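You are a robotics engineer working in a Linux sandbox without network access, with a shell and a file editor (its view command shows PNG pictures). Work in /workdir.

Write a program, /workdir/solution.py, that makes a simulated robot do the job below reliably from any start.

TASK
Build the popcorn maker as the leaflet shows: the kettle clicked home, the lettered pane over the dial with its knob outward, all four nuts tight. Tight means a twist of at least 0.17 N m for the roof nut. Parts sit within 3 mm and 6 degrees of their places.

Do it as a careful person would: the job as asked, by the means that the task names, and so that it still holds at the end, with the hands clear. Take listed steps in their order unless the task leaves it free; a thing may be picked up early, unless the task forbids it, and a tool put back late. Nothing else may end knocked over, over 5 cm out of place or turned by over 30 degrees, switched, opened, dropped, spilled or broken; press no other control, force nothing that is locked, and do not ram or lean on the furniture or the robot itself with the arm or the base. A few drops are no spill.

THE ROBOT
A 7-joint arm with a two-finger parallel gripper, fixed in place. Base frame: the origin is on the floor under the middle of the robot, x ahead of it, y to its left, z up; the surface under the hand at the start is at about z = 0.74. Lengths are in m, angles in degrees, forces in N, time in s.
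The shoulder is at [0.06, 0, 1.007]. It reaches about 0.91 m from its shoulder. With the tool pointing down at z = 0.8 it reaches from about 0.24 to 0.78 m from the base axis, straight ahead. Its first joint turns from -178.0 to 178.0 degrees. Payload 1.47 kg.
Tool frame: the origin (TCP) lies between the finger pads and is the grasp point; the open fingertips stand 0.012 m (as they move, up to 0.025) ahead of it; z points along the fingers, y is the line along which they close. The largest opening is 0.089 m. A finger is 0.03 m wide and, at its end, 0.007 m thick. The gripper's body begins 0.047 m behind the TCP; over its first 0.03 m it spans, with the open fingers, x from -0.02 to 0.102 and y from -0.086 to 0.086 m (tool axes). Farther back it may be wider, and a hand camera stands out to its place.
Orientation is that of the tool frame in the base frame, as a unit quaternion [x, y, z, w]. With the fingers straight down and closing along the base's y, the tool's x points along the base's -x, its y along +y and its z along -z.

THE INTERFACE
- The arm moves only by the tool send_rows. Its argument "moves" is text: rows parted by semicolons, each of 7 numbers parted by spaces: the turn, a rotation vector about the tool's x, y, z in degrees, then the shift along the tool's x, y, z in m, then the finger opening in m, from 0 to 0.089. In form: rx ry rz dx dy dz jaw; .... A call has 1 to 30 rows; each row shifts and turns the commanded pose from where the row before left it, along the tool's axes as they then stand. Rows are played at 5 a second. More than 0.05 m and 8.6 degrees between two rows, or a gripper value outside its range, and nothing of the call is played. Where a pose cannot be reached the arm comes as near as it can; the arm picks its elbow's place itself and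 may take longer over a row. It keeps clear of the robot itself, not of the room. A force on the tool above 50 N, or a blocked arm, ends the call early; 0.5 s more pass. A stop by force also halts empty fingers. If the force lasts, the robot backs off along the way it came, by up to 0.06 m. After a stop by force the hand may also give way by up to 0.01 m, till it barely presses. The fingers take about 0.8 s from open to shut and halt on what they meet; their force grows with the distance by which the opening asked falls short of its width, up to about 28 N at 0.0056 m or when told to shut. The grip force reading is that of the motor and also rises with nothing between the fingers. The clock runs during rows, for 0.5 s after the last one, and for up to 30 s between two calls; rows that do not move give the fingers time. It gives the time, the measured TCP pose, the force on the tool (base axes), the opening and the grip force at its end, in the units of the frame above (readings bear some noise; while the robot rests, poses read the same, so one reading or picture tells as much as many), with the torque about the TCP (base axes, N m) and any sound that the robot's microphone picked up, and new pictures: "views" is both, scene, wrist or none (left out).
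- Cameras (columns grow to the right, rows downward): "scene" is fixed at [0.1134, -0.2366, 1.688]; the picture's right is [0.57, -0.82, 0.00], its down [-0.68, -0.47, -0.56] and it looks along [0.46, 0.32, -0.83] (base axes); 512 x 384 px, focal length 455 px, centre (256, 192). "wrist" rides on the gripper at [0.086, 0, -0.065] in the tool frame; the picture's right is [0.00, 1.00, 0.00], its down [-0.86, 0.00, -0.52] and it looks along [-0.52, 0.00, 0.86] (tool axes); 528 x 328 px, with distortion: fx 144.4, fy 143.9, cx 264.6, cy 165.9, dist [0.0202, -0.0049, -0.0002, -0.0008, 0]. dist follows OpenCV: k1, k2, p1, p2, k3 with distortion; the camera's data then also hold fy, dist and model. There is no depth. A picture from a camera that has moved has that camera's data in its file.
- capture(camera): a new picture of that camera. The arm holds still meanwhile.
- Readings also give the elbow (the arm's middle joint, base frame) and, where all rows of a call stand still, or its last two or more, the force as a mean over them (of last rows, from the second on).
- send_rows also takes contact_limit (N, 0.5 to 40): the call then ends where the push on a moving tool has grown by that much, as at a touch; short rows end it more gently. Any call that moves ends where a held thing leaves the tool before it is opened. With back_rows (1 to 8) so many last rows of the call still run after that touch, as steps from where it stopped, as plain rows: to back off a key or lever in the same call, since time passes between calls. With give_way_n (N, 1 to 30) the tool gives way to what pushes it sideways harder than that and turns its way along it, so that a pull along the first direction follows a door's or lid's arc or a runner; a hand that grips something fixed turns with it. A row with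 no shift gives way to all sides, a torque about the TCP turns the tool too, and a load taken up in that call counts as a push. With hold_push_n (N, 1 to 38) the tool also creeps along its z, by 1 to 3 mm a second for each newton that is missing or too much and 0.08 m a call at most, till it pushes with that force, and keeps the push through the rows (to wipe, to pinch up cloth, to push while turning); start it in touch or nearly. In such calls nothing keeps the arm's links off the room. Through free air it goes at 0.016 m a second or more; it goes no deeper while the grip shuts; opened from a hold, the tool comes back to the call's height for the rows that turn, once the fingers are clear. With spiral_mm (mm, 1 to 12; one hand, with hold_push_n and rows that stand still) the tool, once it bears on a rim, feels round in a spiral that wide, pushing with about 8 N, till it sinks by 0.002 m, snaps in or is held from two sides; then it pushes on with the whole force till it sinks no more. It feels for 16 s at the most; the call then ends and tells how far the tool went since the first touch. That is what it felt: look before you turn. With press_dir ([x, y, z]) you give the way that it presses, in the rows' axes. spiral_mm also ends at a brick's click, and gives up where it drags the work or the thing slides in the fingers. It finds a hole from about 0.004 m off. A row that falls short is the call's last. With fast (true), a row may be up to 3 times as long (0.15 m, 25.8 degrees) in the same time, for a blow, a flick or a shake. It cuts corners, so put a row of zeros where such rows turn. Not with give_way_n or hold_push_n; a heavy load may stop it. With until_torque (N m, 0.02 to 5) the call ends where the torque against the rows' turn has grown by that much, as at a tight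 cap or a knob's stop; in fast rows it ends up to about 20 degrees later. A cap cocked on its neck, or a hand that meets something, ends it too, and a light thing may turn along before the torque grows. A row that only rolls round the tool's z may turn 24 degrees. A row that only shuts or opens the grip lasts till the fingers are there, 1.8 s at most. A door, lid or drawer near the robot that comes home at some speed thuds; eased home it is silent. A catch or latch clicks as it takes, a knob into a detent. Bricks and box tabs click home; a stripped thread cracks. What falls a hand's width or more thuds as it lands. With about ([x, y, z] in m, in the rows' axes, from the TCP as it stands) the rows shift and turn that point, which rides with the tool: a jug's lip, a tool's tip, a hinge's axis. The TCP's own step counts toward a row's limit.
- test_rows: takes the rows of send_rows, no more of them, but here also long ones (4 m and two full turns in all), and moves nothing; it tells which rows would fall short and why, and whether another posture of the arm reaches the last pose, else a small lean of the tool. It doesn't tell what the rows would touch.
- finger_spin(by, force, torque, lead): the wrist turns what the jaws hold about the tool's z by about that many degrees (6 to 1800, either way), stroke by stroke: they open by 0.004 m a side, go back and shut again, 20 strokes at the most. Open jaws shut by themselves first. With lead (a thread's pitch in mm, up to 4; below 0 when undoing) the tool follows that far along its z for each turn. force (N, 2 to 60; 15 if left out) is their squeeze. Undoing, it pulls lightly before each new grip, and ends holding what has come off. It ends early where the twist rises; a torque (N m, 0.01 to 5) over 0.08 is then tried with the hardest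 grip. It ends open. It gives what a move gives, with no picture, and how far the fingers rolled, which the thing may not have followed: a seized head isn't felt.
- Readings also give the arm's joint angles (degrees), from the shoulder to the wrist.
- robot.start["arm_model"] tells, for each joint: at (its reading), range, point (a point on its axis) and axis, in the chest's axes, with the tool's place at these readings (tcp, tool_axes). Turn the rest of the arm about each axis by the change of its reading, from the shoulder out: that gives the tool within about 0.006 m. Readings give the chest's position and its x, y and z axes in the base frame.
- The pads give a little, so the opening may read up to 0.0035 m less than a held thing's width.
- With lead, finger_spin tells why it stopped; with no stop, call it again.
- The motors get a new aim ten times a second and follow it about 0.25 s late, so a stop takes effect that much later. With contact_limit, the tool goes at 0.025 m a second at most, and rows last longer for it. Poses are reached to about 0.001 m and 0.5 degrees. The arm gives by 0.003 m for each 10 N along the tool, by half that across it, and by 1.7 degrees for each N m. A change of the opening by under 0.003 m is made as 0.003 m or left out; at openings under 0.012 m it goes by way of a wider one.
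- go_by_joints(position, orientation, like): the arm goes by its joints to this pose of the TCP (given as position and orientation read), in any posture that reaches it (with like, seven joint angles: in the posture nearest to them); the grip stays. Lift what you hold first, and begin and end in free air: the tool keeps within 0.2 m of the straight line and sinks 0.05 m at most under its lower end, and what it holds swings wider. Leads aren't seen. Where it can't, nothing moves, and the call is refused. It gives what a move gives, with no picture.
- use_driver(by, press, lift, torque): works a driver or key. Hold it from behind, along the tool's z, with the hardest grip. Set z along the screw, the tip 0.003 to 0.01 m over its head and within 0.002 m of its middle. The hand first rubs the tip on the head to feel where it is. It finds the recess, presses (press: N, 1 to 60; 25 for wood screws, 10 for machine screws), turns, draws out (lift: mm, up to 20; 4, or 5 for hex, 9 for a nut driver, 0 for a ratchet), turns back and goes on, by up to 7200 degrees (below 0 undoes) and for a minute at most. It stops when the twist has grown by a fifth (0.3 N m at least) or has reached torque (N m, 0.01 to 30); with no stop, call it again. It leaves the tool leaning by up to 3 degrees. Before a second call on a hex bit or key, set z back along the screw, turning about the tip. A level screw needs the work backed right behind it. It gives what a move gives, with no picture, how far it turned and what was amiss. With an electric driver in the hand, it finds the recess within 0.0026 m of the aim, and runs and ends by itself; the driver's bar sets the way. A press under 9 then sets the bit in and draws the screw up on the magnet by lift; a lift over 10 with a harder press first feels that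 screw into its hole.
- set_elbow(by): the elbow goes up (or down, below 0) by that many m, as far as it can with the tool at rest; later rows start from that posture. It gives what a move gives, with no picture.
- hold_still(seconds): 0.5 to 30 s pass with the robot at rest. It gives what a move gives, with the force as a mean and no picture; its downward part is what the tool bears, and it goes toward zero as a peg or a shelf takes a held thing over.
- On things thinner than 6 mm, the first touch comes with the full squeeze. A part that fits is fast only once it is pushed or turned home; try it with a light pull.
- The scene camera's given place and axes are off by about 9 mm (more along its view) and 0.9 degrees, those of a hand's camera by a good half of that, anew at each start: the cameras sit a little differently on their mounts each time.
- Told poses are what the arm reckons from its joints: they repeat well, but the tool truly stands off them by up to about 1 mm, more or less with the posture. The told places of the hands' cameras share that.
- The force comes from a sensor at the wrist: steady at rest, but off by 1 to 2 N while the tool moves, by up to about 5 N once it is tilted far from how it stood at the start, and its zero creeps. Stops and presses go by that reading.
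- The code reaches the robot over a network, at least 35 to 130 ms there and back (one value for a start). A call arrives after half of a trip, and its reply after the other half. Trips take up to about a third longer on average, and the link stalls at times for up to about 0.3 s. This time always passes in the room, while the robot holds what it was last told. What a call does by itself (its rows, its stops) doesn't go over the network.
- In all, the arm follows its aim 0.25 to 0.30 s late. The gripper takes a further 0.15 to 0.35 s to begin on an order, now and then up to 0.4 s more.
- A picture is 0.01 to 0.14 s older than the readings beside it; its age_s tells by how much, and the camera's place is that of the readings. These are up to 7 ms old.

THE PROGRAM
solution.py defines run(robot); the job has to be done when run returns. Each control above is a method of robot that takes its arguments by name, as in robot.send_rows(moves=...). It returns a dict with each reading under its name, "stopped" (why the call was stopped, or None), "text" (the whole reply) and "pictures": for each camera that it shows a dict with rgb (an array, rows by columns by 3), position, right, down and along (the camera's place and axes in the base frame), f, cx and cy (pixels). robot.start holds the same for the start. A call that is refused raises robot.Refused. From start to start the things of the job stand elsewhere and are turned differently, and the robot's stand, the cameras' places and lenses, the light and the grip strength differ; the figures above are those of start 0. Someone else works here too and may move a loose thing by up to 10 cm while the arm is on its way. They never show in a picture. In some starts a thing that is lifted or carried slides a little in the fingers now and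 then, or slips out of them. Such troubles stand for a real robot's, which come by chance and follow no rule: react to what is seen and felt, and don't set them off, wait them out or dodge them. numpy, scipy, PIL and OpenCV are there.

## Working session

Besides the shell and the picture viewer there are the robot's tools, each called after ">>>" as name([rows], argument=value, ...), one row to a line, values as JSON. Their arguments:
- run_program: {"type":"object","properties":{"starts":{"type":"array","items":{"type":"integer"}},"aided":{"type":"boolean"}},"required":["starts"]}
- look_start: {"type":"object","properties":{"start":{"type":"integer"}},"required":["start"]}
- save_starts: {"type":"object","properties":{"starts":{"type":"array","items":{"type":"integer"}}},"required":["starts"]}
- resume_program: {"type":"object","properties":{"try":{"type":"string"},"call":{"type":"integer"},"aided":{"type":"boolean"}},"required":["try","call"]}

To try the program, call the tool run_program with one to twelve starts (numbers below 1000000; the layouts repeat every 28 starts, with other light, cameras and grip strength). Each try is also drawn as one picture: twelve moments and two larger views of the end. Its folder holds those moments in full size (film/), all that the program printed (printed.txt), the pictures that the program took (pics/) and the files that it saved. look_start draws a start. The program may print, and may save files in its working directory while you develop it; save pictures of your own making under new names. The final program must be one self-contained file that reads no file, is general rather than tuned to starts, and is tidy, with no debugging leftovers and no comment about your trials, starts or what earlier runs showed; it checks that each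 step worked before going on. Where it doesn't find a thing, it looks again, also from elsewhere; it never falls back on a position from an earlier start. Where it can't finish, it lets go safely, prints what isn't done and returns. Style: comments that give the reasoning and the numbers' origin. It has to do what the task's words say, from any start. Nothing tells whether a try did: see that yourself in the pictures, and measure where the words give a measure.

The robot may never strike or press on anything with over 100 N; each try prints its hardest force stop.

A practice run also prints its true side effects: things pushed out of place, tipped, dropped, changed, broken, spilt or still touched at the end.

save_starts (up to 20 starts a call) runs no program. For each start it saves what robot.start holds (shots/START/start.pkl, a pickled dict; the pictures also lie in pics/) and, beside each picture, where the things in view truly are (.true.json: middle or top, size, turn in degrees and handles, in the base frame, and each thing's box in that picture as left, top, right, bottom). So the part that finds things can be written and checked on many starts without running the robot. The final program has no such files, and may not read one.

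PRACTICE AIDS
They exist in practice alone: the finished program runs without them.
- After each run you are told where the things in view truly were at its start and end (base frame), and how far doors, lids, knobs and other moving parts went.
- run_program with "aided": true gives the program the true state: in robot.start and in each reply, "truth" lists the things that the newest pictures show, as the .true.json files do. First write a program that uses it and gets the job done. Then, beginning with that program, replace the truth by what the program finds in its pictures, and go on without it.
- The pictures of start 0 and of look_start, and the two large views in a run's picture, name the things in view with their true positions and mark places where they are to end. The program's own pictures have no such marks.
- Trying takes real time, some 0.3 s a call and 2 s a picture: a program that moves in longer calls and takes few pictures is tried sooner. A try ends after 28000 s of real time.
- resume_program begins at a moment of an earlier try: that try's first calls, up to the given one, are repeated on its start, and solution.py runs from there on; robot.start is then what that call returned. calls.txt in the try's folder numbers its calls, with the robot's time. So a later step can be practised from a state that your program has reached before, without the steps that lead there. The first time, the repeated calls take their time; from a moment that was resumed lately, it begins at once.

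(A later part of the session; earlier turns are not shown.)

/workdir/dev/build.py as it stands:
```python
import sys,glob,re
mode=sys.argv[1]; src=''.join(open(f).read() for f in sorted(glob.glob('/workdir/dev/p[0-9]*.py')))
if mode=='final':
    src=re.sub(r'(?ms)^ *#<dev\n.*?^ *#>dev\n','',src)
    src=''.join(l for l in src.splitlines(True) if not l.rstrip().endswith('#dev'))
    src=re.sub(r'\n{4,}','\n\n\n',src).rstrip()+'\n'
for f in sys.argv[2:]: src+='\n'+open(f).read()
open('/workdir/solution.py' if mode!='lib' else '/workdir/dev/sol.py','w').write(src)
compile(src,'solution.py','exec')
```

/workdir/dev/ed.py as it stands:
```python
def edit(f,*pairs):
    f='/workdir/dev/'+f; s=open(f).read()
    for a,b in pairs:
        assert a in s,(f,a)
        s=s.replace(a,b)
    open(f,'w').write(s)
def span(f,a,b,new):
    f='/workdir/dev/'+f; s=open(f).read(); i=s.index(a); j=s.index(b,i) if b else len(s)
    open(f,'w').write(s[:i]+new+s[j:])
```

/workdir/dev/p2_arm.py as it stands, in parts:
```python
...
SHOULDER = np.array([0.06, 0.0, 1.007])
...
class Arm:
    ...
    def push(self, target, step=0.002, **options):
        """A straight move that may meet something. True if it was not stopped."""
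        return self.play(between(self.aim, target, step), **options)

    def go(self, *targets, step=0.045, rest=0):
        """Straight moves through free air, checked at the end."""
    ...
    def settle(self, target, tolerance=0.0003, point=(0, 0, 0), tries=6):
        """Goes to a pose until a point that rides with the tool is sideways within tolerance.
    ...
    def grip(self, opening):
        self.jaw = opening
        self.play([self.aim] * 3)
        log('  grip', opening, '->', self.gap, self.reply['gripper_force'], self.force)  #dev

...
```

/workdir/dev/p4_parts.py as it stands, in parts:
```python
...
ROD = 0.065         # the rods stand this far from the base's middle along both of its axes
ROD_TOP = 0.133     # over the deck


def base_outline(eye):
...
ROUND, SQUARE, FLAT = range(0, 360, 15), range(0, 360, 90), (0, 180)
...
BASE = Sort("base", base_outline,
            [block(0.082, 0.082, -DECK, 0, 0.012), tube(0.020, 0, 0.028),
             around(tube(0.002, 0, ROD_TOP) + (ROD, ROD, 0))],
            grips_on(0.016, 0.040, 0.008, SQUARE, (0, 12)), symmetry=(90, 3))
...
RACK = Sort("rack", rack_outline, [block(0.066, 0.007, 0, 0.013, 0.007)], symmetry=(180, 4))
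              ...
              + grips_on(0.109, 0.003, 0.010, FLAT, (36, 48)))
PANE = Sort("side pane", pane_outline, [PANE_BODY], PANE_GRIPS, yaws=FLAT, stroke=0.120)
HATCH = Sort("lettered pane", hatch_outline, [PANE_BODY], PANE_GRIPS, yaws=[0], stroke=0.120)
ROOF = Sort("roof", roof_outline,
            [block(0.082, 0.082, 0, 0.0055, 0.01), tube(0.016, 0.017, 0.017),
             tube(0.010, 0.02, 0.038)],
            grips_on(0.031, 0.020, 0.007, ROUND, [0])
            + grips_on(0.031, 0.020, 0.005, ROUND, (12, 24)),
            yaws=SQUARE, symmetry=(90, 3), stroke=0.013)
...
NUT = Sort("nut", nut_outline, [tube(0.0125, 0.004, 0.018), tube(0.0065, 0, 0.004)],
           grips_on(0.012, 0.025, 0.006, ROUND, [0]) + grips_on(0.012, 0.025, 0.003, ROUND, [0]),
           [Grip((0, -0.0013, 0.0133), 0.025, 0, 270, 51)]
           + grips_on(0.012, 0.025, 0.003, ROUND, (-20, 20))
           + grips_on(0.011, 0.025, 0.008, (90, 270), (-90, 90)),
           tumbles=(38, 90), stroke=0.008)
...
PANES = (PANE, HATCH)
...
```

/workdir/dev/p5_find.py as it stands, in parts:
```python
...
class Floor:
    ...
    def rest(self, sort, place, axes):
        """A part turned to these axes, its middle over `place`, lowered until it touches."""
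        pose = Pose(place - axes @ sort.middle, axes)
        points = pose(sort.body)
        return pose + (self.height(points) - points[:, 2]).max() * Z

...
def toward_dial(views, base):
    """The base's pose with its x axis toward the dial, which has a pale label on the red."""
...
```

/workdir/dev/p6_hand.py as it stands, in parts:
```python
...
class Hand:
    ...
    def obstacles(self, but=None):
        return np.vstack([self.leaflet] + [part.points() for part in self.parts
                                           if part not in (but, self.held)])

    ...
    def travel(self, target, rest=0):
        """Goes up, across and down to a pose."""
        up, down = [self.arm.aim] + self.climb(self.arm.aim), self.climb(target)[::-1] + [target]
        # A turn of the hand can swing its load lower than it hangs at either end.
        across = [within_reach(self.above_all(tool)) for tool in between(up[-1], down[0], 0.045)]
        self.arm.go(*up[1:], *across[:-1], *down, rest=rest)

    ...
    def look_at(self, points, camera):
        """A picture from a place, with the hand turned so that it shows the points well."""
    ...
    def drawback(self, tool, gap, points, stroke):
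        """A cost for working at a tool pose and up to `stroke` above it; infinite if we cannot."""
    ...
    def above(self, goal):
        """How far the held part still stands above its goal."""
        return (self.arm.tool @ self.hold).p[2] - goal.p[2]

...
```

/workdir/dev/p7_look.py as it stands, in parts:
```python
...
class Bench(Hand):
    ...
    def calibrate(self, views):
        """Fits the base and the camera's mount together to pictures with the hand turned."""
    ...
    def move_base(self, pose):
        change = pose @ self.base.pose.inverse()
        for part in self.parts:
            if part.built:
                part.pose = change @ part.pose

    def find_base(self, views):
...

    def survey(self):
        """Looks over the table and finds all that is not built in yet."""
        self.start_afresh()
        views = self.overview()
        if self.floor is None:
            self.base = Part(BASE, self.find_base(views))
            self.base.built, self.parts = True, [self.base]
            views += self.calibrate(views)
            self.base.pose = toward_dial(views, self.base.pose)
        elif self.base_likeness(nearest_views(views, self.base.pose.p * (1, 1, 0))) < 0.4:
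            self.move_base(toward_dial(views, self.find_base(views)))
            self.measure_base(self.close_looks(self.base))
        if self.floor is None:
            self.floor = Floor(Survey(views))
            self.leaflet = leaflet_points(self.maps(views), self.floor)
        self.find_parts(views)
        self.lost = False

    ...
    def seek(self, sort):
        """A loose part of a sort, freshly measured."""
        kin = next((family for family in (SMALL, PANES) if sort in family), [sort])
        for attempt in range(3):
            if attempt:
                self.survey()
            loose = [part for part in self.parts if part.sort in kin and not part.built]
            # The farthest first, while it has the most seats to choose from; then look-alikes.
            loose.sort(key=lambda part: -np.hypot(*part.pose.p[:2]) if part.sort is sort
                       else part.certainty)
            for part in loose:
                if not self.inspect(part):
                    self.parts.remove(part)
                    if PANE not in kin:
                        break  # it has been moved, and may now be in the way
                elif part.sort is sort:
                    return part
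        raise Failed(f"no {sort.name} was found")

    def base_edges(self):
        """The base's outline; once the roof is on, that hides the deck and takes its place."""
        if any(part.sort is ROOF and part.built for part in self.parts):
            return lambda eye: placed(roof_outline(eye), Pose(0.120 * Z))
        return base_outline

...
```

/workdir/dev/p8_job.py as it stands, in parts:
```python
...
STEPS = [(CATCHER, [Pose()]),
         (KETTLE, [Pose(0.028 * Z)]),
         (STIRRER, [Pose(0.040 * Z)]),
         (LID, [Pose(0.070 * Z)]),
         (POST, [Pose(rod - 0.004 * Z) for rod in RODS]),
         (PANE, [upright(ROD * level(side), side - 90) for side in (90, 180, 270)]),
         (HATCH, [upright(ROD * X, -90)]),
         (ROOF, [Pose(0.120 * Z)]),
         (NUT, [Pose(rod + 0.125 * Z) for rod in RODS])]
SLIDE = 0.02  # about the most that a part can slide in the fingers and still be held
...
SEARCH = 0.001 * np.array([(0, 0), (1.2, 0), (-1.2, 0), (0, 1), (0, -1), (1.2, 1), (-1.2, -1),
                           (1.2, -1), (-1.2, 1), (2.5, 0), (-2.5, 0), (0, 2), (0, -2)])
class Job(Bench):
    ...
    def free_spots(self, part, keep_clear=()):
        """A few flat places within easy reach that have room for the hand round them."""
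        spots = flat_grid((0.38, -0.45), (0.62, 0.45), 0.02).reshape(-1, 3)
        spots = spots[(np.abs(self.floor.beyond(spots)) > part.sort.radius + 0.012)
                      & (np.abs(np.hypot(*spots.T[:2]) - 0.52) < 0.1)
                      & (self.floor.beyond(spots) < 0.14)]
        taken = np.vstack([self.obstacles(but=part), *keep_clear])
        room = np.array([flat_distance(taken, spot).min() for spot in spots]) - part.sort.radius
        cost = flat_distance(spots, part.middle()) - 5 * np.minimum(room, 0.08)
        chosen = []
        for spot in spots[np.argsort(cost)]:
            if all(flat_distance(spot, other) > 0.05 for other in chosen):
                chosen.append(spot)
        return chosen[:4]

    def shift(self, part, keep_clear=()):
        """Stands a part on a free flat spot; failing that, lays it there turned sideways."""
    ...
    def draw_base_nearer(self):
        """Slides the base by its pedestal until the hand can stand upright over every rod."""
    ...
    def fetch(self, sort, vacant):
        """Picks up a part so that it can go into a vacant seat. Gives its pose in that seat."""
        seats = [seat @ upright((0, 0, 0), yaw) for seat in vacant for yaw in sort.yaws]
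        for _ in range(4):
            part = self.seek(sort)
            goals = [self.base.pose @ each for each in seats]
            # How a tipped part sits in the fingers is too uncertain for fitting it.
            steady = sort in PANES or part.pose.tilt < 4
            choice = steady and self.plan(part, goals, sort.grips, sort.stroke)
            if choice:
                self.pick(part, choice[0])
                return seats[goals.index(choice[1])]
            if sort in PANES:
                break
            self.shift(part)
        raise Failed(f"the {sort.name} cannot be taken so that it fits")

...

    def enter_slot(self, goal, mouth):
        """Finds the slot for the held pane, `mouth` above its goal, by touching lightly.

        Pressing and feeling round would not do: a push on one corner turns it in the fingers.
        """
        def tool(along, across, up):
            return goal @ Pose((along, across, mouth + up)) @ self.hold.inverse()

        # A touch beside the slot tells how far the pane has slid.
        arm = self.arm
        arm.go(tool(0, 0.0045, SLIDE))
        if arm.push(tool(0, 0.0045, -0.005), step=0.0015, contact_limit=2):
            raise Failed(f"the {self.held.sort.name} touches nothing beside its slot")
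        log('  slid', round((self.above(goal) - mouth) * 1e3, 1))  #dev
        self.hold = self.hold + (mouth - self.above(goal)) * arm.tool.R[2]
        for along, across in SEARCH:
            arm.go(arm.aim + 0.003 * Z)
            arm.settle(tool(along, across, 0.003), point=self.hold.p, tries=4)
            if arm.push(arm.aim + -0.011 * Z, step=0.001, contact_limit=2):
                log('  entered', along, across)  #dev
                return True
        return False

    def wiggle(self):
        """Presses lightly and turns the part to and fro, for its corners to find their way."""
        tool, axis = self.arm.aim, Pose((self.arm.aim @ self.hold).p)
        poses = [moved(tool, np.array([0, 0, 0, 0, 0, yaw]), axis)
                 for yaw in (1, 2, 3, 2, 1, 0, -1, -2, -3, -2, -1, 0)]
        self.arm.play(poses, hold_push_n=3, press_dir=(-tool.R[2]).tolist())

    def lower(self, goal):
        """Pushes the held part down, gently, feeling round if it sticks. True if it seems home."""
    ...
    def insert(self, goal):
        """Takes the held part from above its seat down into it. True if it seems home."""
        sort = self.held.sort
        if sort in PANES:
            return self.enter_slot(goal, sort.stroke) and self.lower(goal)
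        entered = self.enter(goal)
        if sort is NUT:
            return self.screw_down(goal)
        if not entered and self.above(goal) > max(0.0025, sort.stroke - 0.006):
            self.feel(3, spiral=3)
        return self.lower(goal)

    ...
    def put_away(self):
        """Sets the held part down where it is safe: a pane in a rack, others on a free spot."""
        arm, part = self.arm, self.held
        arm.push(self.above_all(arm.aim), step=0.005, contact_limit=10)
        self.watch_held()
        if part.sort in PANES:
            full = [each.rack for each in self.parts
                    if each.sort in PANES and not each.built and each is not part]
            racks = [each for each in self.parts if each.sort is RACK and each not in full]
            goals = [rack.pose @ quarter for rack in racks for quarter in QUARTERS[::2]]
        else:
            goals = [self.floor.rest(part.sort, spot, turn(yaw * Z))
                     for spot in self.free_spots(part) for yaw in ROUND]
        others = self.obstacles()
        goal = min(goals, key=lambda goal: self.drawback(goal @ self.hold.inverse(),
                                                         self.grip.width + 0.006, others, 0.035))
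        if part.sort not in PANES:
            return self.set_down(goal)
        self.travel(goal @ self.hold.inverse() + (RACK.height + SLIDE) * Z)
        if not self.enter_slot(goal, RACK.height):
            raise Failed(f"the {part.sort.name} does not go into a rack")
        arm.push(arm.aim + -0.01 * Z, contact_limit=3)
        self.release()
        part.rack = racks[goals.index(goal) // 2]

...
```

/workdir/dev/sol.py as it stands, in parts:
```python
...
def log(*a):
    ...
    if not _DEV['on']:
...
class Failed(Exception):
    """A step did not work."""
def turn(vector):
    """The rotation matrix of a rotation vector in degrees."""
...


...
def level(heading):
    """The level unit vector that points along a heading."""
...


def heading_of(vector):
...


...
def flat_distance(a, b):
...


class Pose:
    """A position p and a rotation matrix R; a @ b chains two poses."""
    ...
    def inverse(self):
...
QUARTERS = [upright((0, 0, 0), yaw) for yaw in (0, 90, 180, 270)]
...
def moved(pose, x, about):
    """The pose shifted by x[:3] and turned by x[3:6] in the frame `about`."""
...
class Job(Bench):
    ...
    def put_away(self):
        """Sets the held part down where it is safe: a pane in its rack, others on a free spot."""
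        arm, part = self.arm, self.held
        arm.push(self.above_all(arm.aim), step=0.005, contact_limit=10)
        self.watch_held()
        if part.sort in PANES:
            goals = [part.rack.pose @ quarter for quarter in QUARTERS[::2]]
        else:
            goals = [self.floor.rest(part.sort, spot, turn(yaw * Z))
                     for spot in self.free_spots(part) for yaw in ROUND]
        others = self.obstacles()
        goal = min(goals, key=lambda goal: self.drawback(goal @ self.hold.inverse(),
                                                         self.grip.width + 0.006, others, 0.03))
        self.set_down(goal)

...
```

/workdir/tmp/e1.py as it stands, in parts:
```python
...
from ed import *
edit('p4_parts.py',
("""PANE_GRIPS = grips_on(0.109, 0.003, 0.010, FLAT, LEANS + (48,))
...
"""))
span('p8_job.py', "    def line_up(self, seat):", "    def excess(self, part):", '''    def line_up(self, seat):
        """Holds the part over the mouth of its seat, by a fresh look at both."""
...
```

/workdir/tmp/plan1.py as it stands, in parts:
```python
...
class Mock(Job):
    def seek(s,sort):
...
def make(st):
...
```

```bash
cd /workdir && sed -n '/MISHAP a part/,/=== done 1/p' runs/025_start112/log.txt | grep -v "cand\|rec \|settle\|   pane\|found [rpnkls]" | cut -c1-150 | head -12; sed -n '/MISHAP a part/,/=== done 7/p' runs/025_start114/log.txt | grep -v "cand\|rec \|settle\|   pane\|found [rnkls]" | cut -c1-150 | head -12; sed -n 60,68p runs/025_start112/calls.txt; ls runs/025_start112 | grep -v dbg | head -30; tail -2 runs/025_start112/printed.txt; python3 - <<'EOF'
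import json
for s,tag in ((112,'catcher'),(114,'post')):
    for l in open(f'/workdir/runs/025_start{s}/pics.txt'):
        d=json.loads(l)
        t=[(np['centre'],np.get('turn'),np['tilt']) for np in (d['truth'] or []) if tag in np['name']]
        if (s==112 and 17<d['n']<30) or (s==114 and d['tag'] in('gripped post','close post') and 55<d['n']<75): print(d['n'],d['tag'],[x for x in t if x[0][0]<.55 or s==112][:2])
EOF
```

```text
[120s c65 p23] MISHAP a part slipped out of the fingers
[122s c66 p23]   grip 0.0080 -> 0.0081 0.1000 [ 0.2  0.  -0.1]
[136s c75 p26] inspect catcher <0.6360 0.2794 0.7480 yaw 64.5 tilt 0.0> 0.0800 [-3.7 -6.5  0. ]
[141s c78 p26] go_by_joints {'position': [0.46, 0.2, 1.04], 'orientation': [0.9961946980917454, 0.0, 0.08715574274765815, 0.0], 'like': [26.5650511770
[158s c94 p34] found catcher <0.6828 0.3095 0.7480 yaw 12.6 tilt 0.0> 0.8100
[199s c101 p37] inspect catcher <0.6833 0.3104 0.7480 yaw 12.5 tilt 0.0> 0.9400 [0.5 0.9 0. ]
[199s c101 p37] plan catcher <0.6833 0.3104 0.7480 yaw 12.5 tilt 0.0> 0.9200 (<0.6327 0.3145 0.7805 yaw 102.5 tilt 180.0>, <0.6393 0.1297 0.8299 yaw 0
[207s c104 p38]   pregrasp catcher 0.9200 [0.2 0.3 0. ]
[213s c108 p38]   grip 0 -> 0.0027 23.5000 [-0.1 -0.1  0.1]
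[220s c112 p40]   held catcher like 0.0900 0.6400 SLID d [ 0.2 -0.  -3.6] 4.3000 TRUE [ 0.6  1.  -3.2] tilt 3 vs 0
[220s c112 p40]   base <0.6246 0.0809 0.7974 yaw -180.0 tilt 0.0> q 0.9100 [ 0.2 -0.3  0. ] -0.0800
[227s c119 p40]   above 22.5000 side [ 0.2 -0.3]
[470s c262 p60] MISHAP a part slipped out of the fingers
[472s c263 p60]   grip 0.0080 -> 0.0081 0.1000 [0.1 0.3 0.1]
[485s c272 p63] inspect post <0.5161 0.1753 0.7480 yaw -2.5 tilt 0.0> 0.0800 [-6.5 -9.8  0. ]
[489s c275 p63] go_by_joints {'position': [0.46, 0.2, 1.04], 'orientation': [0.9961946980917454, 0.0, 0.08715574274765815, 0.0], 'like': [26.565051177
[508s c291 p71] found post <0.5408 0.1437 0.7480 yaw -0.0 tilt 0.0> 0.6700
[508s c291 p71] found post <0.5232 0.1147 0.7480 yaw 91.1 tilt 0.0> 0.6200
[534s c298 p74] inspect post <0.5407 0.1441 0.7480 yaw -0.6 tilt 0.0> 0.7400 [-0.1  0.3  0. ]
[534s c298 p74] plan post <0.5407 0.1441 0.7480 yaw -0.6 tilt 0.0> 4.9400 (<0.5407 0.1472 0.8747 yaw -90.6 tilt 168.0>, <0.6930 -0.1211 0.9214 yaw -0.
[536s c300 p75]   pregrasp post 0.7100 [0.2 0.6 0. ]
[544s c306 p75]   grip 0 -> 0.0200 27.6000 [0.1 0.3 0.1]
[551s c310 p77]   held post like 0.7300 0.7400  d [-0.4 -0.2 -0.5] -0.0000 TRUE [0.1 0.1 0.4] tilt 0 vs 0
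[551s c310 p77]   base <0.6316 -0.0549 0.7987 yaw 179.7 tilt 0.0> q 0.8900 [0.  0.8 0. ] 0.0200
60 114.5 s send_rows
61 115.3 s send_rows
62 117.0 s send_rows
63 117.1 s capture
64 118.7 s send_rows
65 120.2 s send_rows
66 121.8 s send_rows
67 123.7 s send_rows
68 124.5 s send_rows
calls.txt
ck_00_c48.pkl
ck_01_c127.pkl
ck_02_c162.pkl
ck_03_c196.pkl
ck_04_c228.pkl
ck_05_c259.pkl
ck_06_c290.pkl
ck_07_c322.pkl
ck_08_c357.pkl
ck_09_c390.pkl
ck_10_c423.pkl
ck_11_c455.pkl
ck_12_c488.pkl
ck_13_c518.pkl
ck_14_c576.pkl
ck_15_c658.pkl
ck_16_c694.pkl
ck_17_c728.pkl
film
film.png
log.txt
pics
pics.txt
printed.txt
solution.py
Mishap: a part slipped out of the fingers.
The popcorn maker is built.
18 close base [([0.64, 0.287, 0.76], None, 0)]
19 close catcher [([0.64, 0.287, 0.76], None, 0)]
20 close catcher [([0.64, 0.287, 0.76], None, 0)]
21 close catcher [([0.64, 0.287, 0.76], None, 0)]
22 pregrasp catcher [([0.64, 0.287, 0.76], None, 0)]
23 gripped catcher [([0.64, 0.286, 0.76], None, 0)]
24 close catcher [([0.669, 0.256, 0.76], None, 0)]
25 close catcher [([0.674, 0.272, 0.76], None, 0)]
26 close catcher [([0.684, 0.311, 0.76], None, 0)]
27 survey [([0.684, 0.311, 0.76], None, 0)]
28 survey [([0.684, 0.311, 0.76], None, 0)]
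29 survey [([0.684, 0.311, 0.76], None, 0)]
56 close post [([0.523, 0.185, 0.81], None, 0), ([0.523, 0.115, 0.81], None, 0)]
57 close post [([0.523, 0.185, 0.81], None, 0), ([0.523, 0.115, 0.81], None, 0)]
58 close post [([0.523, 0.185, 0.81], None, 0), ([0.523, 0.115, 0.81], None, 0)]
60 gripped post [([0.523, 0.185, 0.81], None, 0), ([0.523, 0.115, 0.81], None, 0)]
61 close post [([0.541, 0.144, 0.81], None, 0), ([0.523, 0.115, 0.81], None, 0)]
62 close post [([0.541, 0.144, 0.81], None, 0), ([0.523, 0.115, 0.81], None, 0)]
63 close post [([0.541, 0.144, 0.81], None, 0), ([0.523, 0.115, 0.81], None, 0)]
72 close post [([0.541, 0.144, 0.81], None, 0), ([0.523, 0.115, 0.81], None, 0)]
73 close post [([0.541, 0.144, 0.81], None, 0), ([0.523, 0.115, 0.81], None, 0)]
74 close post [([0.541, 0.144, 0.81], None, 0), ([0.523, 0.115, 0.81], None, 0)]
```

```bash
cd /workdir && cat > tmp/e2.py <<'EOF'
import sys; sys.path.insert(0,'dev')
from ed import *
edit('p4_parts.py',
("PANE_GRIPS, yaws=FLAT, stroke=0.120)","PANE_GRIPS, yaws=FLAT, stroke=ROD_TOP)"),
("PANE_GRIPS, yaws=[0], stroke=0.120)","PANE_GRIPS, yaws=[0], stroke=ROD_TOP)"),
("ROD_TOP = 0.133     # over the deck\n","ROD_TOP = 0.133     # over the deck\nPOST_TOP = 0.120\n"))
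span('p8_job.py', "    def enter_slot(self, goal, mouth):", "    def wiggle(self):", '''    def gauge(self, goal):
        """Feels how a pane has slid and turned in the fingers, by touching it on two rods."""
        arm, edge = self.arm, []
        for end in (-1, 1):
            tool = goal @ Pose((0.018 * end, 0, ROD_TOP)) @ self.hold.inverse()
            arm.go(tool + SLIDE * Z)
            if arm.push(tool + -0.010 * Z, step=0.0015, contact_limit=2):
                raise Failed(f"the {self.held.sort.name} misses the rods")
            edge.append((arm.tool @ self.hold).inverse()(goal((ROD * end, 0, ROD_TOP))))
            arm.go(tool + SLIDE * Z)
        (x, _, z), rise_of_middle = edge[1] - edge[0], np.mean(edge, 0)[2]
        change = np.array([0, 0, rise_of_middle, 0, -np.degrees(np.arctan(z / x)), 0])
        log('  gauge', round(change[2] * 1e3, 1), round(change[4], 2))  #dev
        self.hold = moved(self.hold, change, self.hold @ Pose(self.grip.spot))

    def enter_slot(self, goal, mouth):
        """Finds the slot for the held pane, `mouth` above its goal, by touching lightly.

        Pressing and feeling round would not do: a push on one corner turns it in the fingers.
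        """
        arm, up = self.arm, goal.R[:, 2]
        for along, across in SEARCH:
            arm.go(arm.aim + 0.003 * up)
            arm.settle(goal @ Pose((along, across, mouth + 0.003)) @ self.hold.inverse(),
                       point=self.hold.p, tries=4)
            arm.push(arm.aim + -0.011 * up, step=0.001, contact_limit=2)
            if self.above(goal) < mouth - 0.0025:
                log('  entered', along, across)  #dev
                return True
        return False

''')
edit('p8_job.py',
("""            return self.enter_slot(goal, sort.stroke) and self.lower(goal)
""","""            self.gauge(goal)
            self.arm.go(goal @ self.hold.inverse() + (ROD_TOP + 0.005) * Z)
            self.arm.push(self.arm.aim + -0.010 * Z, contact_limit=2)
            return self.enter_slot(goal, POST_TOP) and self.lower(goal)
"""),
("""                if sort in PANES:
                    break  # it has to be measured anew, in a rack
""",""),
("(ROOF, [Pose(0.120 * Z)])","(ROOF, [Pose(POST_TOP * Z)])"),
("""            goals = [rack.pose @ quarter for rack in racks for quarter in QUARTERS[::2]]
""","""            # Leaning toward the robot, as the slot allows, it comes within reach more easily.
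            goals = [rack.pose @ quarter @ Pose(R=turn(lean * X))
                     for rack in racks for quarter in QUARTERS[::2] for lean in (0, -4, 4)]
"""),
("racks[goals.index(goal) // 2]","racks[goals.index(goal) // 6]"),
("self.travel(goal @ self.hold.inverse() + (RACK.height + SLIDE) * Z)","self.travel(goal @ self.hold.inverse() + (RACK.height + 0.01) * Z)"),
("self.grip.width + 0.006, others, 0.035))","self.grip.width + 0.006, others, 0.03))"),
("arm.push(arm.aim + -0.01 * Z, contact_limit=3)","arm.push(goal @ self.hold.inverse(), contact_limit=3)"),
)
edit('p7_look.py',
("Pose(0.120 * Z))","Pose(POST_TOP * Z))"),
("""    def survey(self):""","""    def front_view(self, base):
        \"\"\"A picture of the base's near face, which the others show only at a glancing angle.\"\"\"
        toward_robot = level(heading_of(SHOULDER - base.p))
        face = base.p + 0.08 * toward_robot - 0.025 * Z
        return self.look_at(face[None], face + 0.12 * toward_robot + 0.22 * Z)

    def survey(self):"""),
("""            views += self.calibrate(views)
""","""            views += self.calibrate(views)
            views.append(self.front_view(self.base.pose))
"""),
("""            self.move_base(toward_dial(views, self.find_base(views)))
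""","""            pose = self.find_base(views)
            self.move_base(toward_dial(views + [self.front_view(pose)], pose))
"""),
("for attempt in range(3):\n            if attempt:\n                self.survey()","for attempt in range(2):\n            if attempt:\n                self.survey()"))
EOF
python3 tmp/e2.py; cat tmp/plan1.py; python3 dev/build.py lib
```

```text
import sys,time; sys.path.insert(0,'/workdir/dev')
from data import *
import sol
L=[]; sol.log=lambda *a:L.append(a)
class Rb:
    start=dict(finger_gap=.089,position=[.46,.2,1.04],orientation=[1,0,0,0],ft_force=[0,0,0],stopped=None,time=0)
    class Refused(Exception): pass
class Mock(Job):
    def seek(s,sort):
        l=sorted([p for p in s.parts if p.sort is sort and not p.built],key=lambda p:-np.hypot(*p.pose.p[:2])); return l[0]
    def inspect(s,p): return True
    def pick(s,part,grip): s.held,s.grip=part,grip; s.out.append(f"{part.sort.name[:4]}:{L[-1][3]:.1f}/{180-(part.pose@grip.tool).tilt:.0f}")
    def set_down(s,goal): s.held.pose=goal; s.held=None; s.out.append('>>')
    def approach(s,*a): s.out.append(f'base:{L[-1][3]:.1f}')
    def close_on(s,*a): pass
    def release(s): pass
    def close_looks(s,*a): pass
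    def measure_base(s,*a): pass
names={'catcher':CATCHER,'popping':KETTLE,'stirrer':STIRRER,'lid':LID,'post':POST,'side':PANE,'hatch':HATCH,'maker roof':ROOF,'nut':NUT}
def make(st):
    j=Mock(Rb); j.out=[]; j.arm.push=lambda *a,**k:True; T=truth(st)
    post=[t for t in T if 'post' in t['name']]; j.floor=fl=Floor.__new__(Floor); fl.pose=Pose((post[0]['centre'][0]+.0995,np.mean([t['centre'][1] for t in post])-.28,MAT))
    j.base=Part(BASE,true_base(st)); j.base.built=True; j.parts=[j.base]
    for k,sort in names.items():
        for t in T:
            if k in t['name']:
                c=np.array(t['centre'])
                if sort in PANES:
                    rk=upright([c[0]+(.008 if sort is HATCH else .0025),c[1],MAT],90); j.parts.append(Part(RACK,rk)); p=rk@Pose(R=turn(-2.5*X))
                elif t['tilt']>30: p=fl.rest(sort,c*(1,1,0),turn(-90*Z)@turn(t['tilt']*X))
                elif t['tilt']>3: p=fl.rest(sort,c*(1,1,0),turn(t['tilt']*level(fl.outward(c)+90))@turn(t['yaw']*Z))
                else: p=upright([*c[:2],t['foot_top_z'][0]],t['yaw'])
                j.parts.append(Part(sort,p))
    return j
if __name__=="__main__":
  for st in ([int(a) for a in sys.argv[1:]] or range(28)):
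    j=make(st)
    t0=time.time()
    try: j.draw_base_nearer()
    except Failed as e: j.out.append('FAIL '+str(e))
    d=[l for l in L if l[0]=='draw'][-1]
    for sort,vac in [(q,v) for q,v in [(q,list(v)) for q,v in STEPS] for _ in v]:
        if not [p for p in j.parts if p.sort is sort and not p.built]: continue
        try:
            seat=j.fetch(sort,vac); vac.remove(min(vac,key=lambda e:flat_distance(e.p,seat.p))); j.held.pose=j.base.pose@seat; j.held.built=True; j.held=None
        except Failed as e:
            j.out.append('FAIL '+str(e)); p=j.seek(sort); p.pose=j.base.pose@vac.pop(); p.built=True
    print(st,np.round(d[1:],3),' '.join(o for o in j.out if not re.match(r'.*:[01]\.\d/',o)) if 0 else ' '.join(o for o in j.out if ':0.' not in o and ':1.' not in o and ':2.' not in o and 'stir:3.4' not in o),f'{time.time()-t0:.0f}s')
```

```bash
cd /workdir && (python3 tmp/plan1.py 0 1 2 3 4 5 6 7 8 9 10 11 12 13 > tmp/pl_a.txt & python3 tmp/plan1.py 14 15 16 17 18 19 20 21 22 23 24 25 26 27 > tmp/pl_b.txt; wait); cat tmp/pl_a.txt tmp/pl_b.txt | cut -c1-230; python3 tmp/lay.py 6 16; ls -t tmp/*.png | head -2
```

```text
0 [0.044 0.    0.042] stir:9.6/0 2s
1 [0.028 0.014 0.041] stir:4.3/0 side:5.1/36 2s
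2 [0.04  0.006 0.043] stir:4.2/0 side:5.7/36 2s
3 [0.036 0.009 0.043] stir:4.9/0 lid:3.3/0 >> >> nut:6.6/39 >> 3s
4 [0.036 0.009 0.043] stir:4.3/0 2s
5 [0.016 0.027 0.042] >> stir:4.3/0 >> 4s
6 [0.04  0.006 0.043] stir:4.2/0 side:5.7/36 >> nut:3.2/0 >> >> >> FAIL the nut cannot be taken so that it fits nut:6.7/39 >> 3s
7 [0.    0.056 0.056] >> stir:4.2/0 3s
8 [0.036 0.009 0.043] stir:4.2/0 2s
9 [0.044 0.    0.042] >> >> stir:4.3/0 3s
10 [0.036 0.009 0.043] >> stir:4.3/0 3s
11 [0.032 0.013 0.043] kett:3.5/17 >> stir:4.3/0 side:3.2/24 side:3.2/2 nut:3.8/44 >> >> 5s
12 [0.036 0.006 0.04 ] >> >> stir:4.2/0 4s
13 [0.036 0.009 0.043] stir:4.2/0 nut:6.8/39 >> 3s
14 [0.04  0.006 0.043] stir:4.2/0 side:5.7/36 2s
15 [0.036 0.009 0.043] stir:4.2/0 2s
16 [0.044 0.    0.042] stir:4.2/0 FAIL the hand cannot get at the lid 2s
17 [0.    0.105 0.105] stir:4.3/0 2s
18 [0.036 0.009 0.043] stir:4.2/0 2s
19 [0.036 0.009 0.043] >> stir:4.3/0 3s
20 [0.    0.076 0.076] >> stir:4.3/0 3s
21 [0.04  0.006 0.043] >> stir:4.3/0 side:5.7/36 3s
22 [0.036 0.009 0.043] stir:4.2/0 2s
23 [0.036 0.009 0.043] stir:4.3/0 side:3.2/2 nut:6.9/39 >> 3s
24 [ 0.044 -0.012  0.029] stir:4.2/0 side:3.0/12 2s
25 [0.024 0.021 0.043] >> stir:4.3/0 3s
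26 [0.032 0.012 0.042] stir:4.2/0 side:10.1/48 side:3.1/2 2s
27 [0.036 0.009 0.043] stir:7.1/0 2s
tmp/a.png
tmp/b.png
```

```bash
cd /workdir && cat > tmp/m10.py <<'EOF'
import sys; sys.path.insert(0,'/workdir/tmp')
from plan1 import *
j=make(6); j.draw_base_nearer()
for p in j.parts:
    if p.sort not in (NUT,RACK,BASE): p.pose=j.base.pose@Pose((0,0,0.1 if p.sort is ROOF else 0)); p.built=True
n=j.seek(NUT); print(n.pose, heading_of(n.pose.R[:,2]))
for k in range(4):
    print('spots',np.array(j.free_spots(n))[:,:2].tolist())
    j.shift(n); print(n.pose, round(heading_of(n.pose.R[:,2])), j.out[-2:])
    for g in NUT.all_grips:
        t=n.pose@g.tool
        if n.pose.tilt>30 and 120<t.tilt<150 and abs(t.R[2,1])<.35: print('   ',t, round(t.R[2,1],2), j.drawback(t,g.width+.016,j.obstacles(but=n),.05), [round(min(j.drawback(j.floor.rest(NUT,s,turn(y*Z))@g.tool,g.width+.004,j.obstacles(but=n),.04) for y in ROUND),1) for s in j.free_spots(n)])
    if n.pose.tilt<5: break
EOF
python3 tmp/m10.py; python3 tmp/lay.py 16 4
```

```text
<0.4730 -0.1691 0.7524 yaw -90.0 tilt 90.0> -180.0
spots [[0.44000000000000006, -0.16999999999999976], [0.44000000000000006, -0.22999999999999982], [0.4, -0.12999999999999973], [0.38, -0.18999999999999978]]
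<0.3804 -0.1990 0.7524 yaw -176.6 tilt 90.0> 93 ['nut:0.1/0', '>>']
    <0.3787 -0.1701 0.7705 yaw 93.4 tilt 141.0> 0.0 1.670121609911066 [inf, inf, np.float64(5.0), np.float64(5.1)]
spots [[0.38, -0.18999999999999978], [0.42000000000000004, -0.14999999999999974], [0.42000000000000004, -0.22999999999999982], [0.38, -0.26999999999999985]]
<0.4201 -0.2300 0.7400 yaw 0.0 tilt 0.0> 0 ['nut:6.7/39', '>>']
```

View /workdir/tmp/a.png

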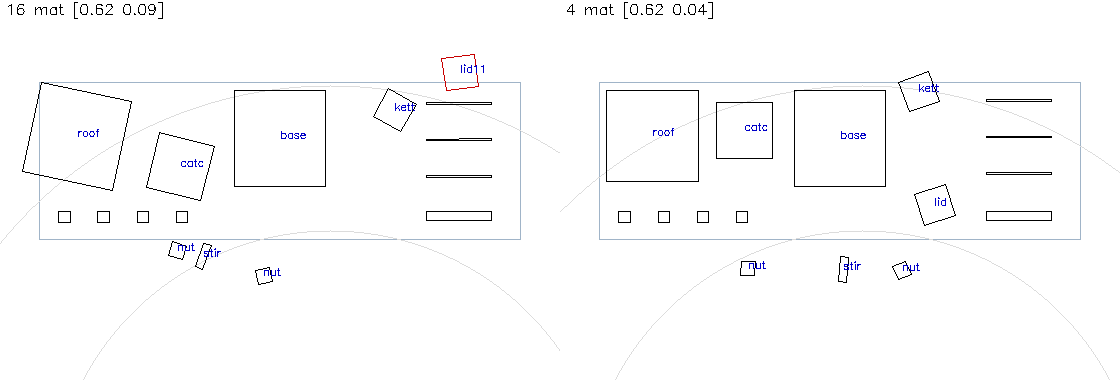

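```bash
cd /workdir && cat > tmp/m10.py <<'EOF'
import sys; sys.path.insert(0,'/workdir/tmp')
from plan1 import *
j=make(6); j.draw_base_nearer()
for sort,vac in [(q,v) for q,v in [(q,list(v)) for q,v in STEPS[:-1]] for _ in v]:
    seat=j.fetch(sort,vac); vac.remove(min(vac,key=lambda e:flat_distance(e.p,seat.p))); j.held.pose=j.base.pose@seat; j.held.built=True; j.held=None
print([(p.sort.name,p.pose) for p in j.parts if not p.built])
for k in range(4):
    n=j.seek(NUT); print(n.pose, heading_of(n.pose.R[:,2]))
    print('spots',np.round(np.array(j.free_spots(n))[:,:2],2).tolist())
    for g in NUT.all_grips:
        t=n.pose@g.tool
        if n.pose.tilt>30 and 120<t.tilt<150 and abs(t.R[2,1])<.35: print('   ',t, round(t.R[2,1],2), j.drawback(t,g.width+.016,j.obstacles(but=n),.05), [round(min(j.drawback(j.floor.rest(NUT,s,turn(y*Z))@g.tool,g.width+.004,j.obstacles(but=n),.04) for y in ROUND),1) for s in j.free_spots(n)])
    j.shift(n); print('->',n.pose, round(heading_of(n.pose.R[:,2])), j.out[-2:])
EOF
python3 tmp/m10.py
```

```text
[('rack', <0.7285 -0.3800 0.7480 yaw 90.0 tilt 0.0>), ('rack', <0.6635 -0.3800 0.7480 yaw 90.0 tilt 0.0>), ('rack', <0.5985 -0.3800 0.7480 yaw 90.0 tilt 0.0>), ('rack', <0.5330 -0.3800 0.7480 yaw 90.0 tilt 0.0>), ('nut', <0.4680 -0.0261 0.7524 yaw -90.0 tilt 90.0>), ('nut', <0.4730 -0.1691 0.7524 yaw -90.0 tilt 90.0>)]
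<0.4730 -0.1691 0.7524 yaw -90.0 tilt 90.0> -180.0
spots [[0.44, -0.17], [0.44, -0.23], [0.4, -0.13], [0.38, -0.19]]
    <0.4440 -0.1691 0.7705 yaw 180.0 tilt 141.0> 0.0 inf [inf, np.float64(4.9), inf, inf]
-> <0.3804 -0.1990 0.7524 yaw -176.6 tilt 90.0> 93 ['nut:0.1/0', '>>']
<0.4680 -0.0261 0.7524 yaw -90.0 tilt 90.0> -180.0
spots [[0.44, -0.03], [0.44, 0.03], [0.44, -0.09], [0.44, 0.09]]
    <0.4390 -0.0261 0.7705 yaw 180.0 tilt 141.0> 0.0 inf [inf, inf, inf, inf]
-> <0.4427 -0.0986 0.7524 yaw -161.6 tilt 90.0> 108 ['nut:3.2/0', '>>']
<0.4427 -0.0986 0.7524 yaw -161.6 tilt 90.0> 108.43986920578229
spots [[0.44, -0.09], [0.44, -0.03], [0.44, 0.03], [0.44, 0.09]]
    <0.4336 -0.0711 0.7705 yaw 108.4 tilt 141.0> 0.0 1.6702000640944386 [inf, inf, inf, inf]
-> <0.4427 -0.0986 0.7524 yaw -161.6 tilt 90.0> 108 ['nut:0.2/0', '>>']
<0.4427 -0.0986 0.7524 yaw -161.6 tilt 90.0> 108.43986920578226
spots [[0.44, -0.09], [0.44, -0.03], [0.44, 0.03], [0.44, 0.09]]
    <0.4336 -0.0711 0.7705 yaw 108.4 tilt 141.0> 0.0 1.6702000640944386 [inf, inf, inf, inf]
-> <0.4427 -0.0986 0.7524 yaw -161.6 tilt 90.0> 108 ['nut:0.2/0', '>>']
```

```bash
cd /workdir && python3 - <<'EOF'
import sys; sys.path.insert(0,'dev')
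from ed import *
edit('p8_job.py',("> 0.05 for other in chosen","> 0.06 for other in chosen"),("return chosen[:4]","return chosen[:8]"))
EOF
python3 dev/build.py lib; python3 tmp/plan1.py 3 6 11 12 13 23 | cut -c1-200; python3 dev/build.py dev
```

```text
3 [0.036 0.009 0.043] stir:4.9/0 lid:3.3/0 >> nut:5.9/39 >> 2s
6 [0.04  0.006 0.043] stir:4.2/0 side:5.7/36 >> nut:6.0/39 >> nut:3.2/0 >> nut:6.3/39 >> 3s
11 [0.032 0.013 0.043] kett:3.1/17 >> stir:4.2/0 side:3.2/24 side:3.2/2 nut:3.8/44 >> >> 4s
12 [0.036 0.006 0.04 ] >> >> stir:4.2/0 4s
13 [0.036 0.009 0.043] stir:4.2/0 nut:6.6/39 >> 2s
23 [0.036 0.009 0.043] stir:4.3/0 side:3.2/2 nut:6.6/39 >> 2s
```

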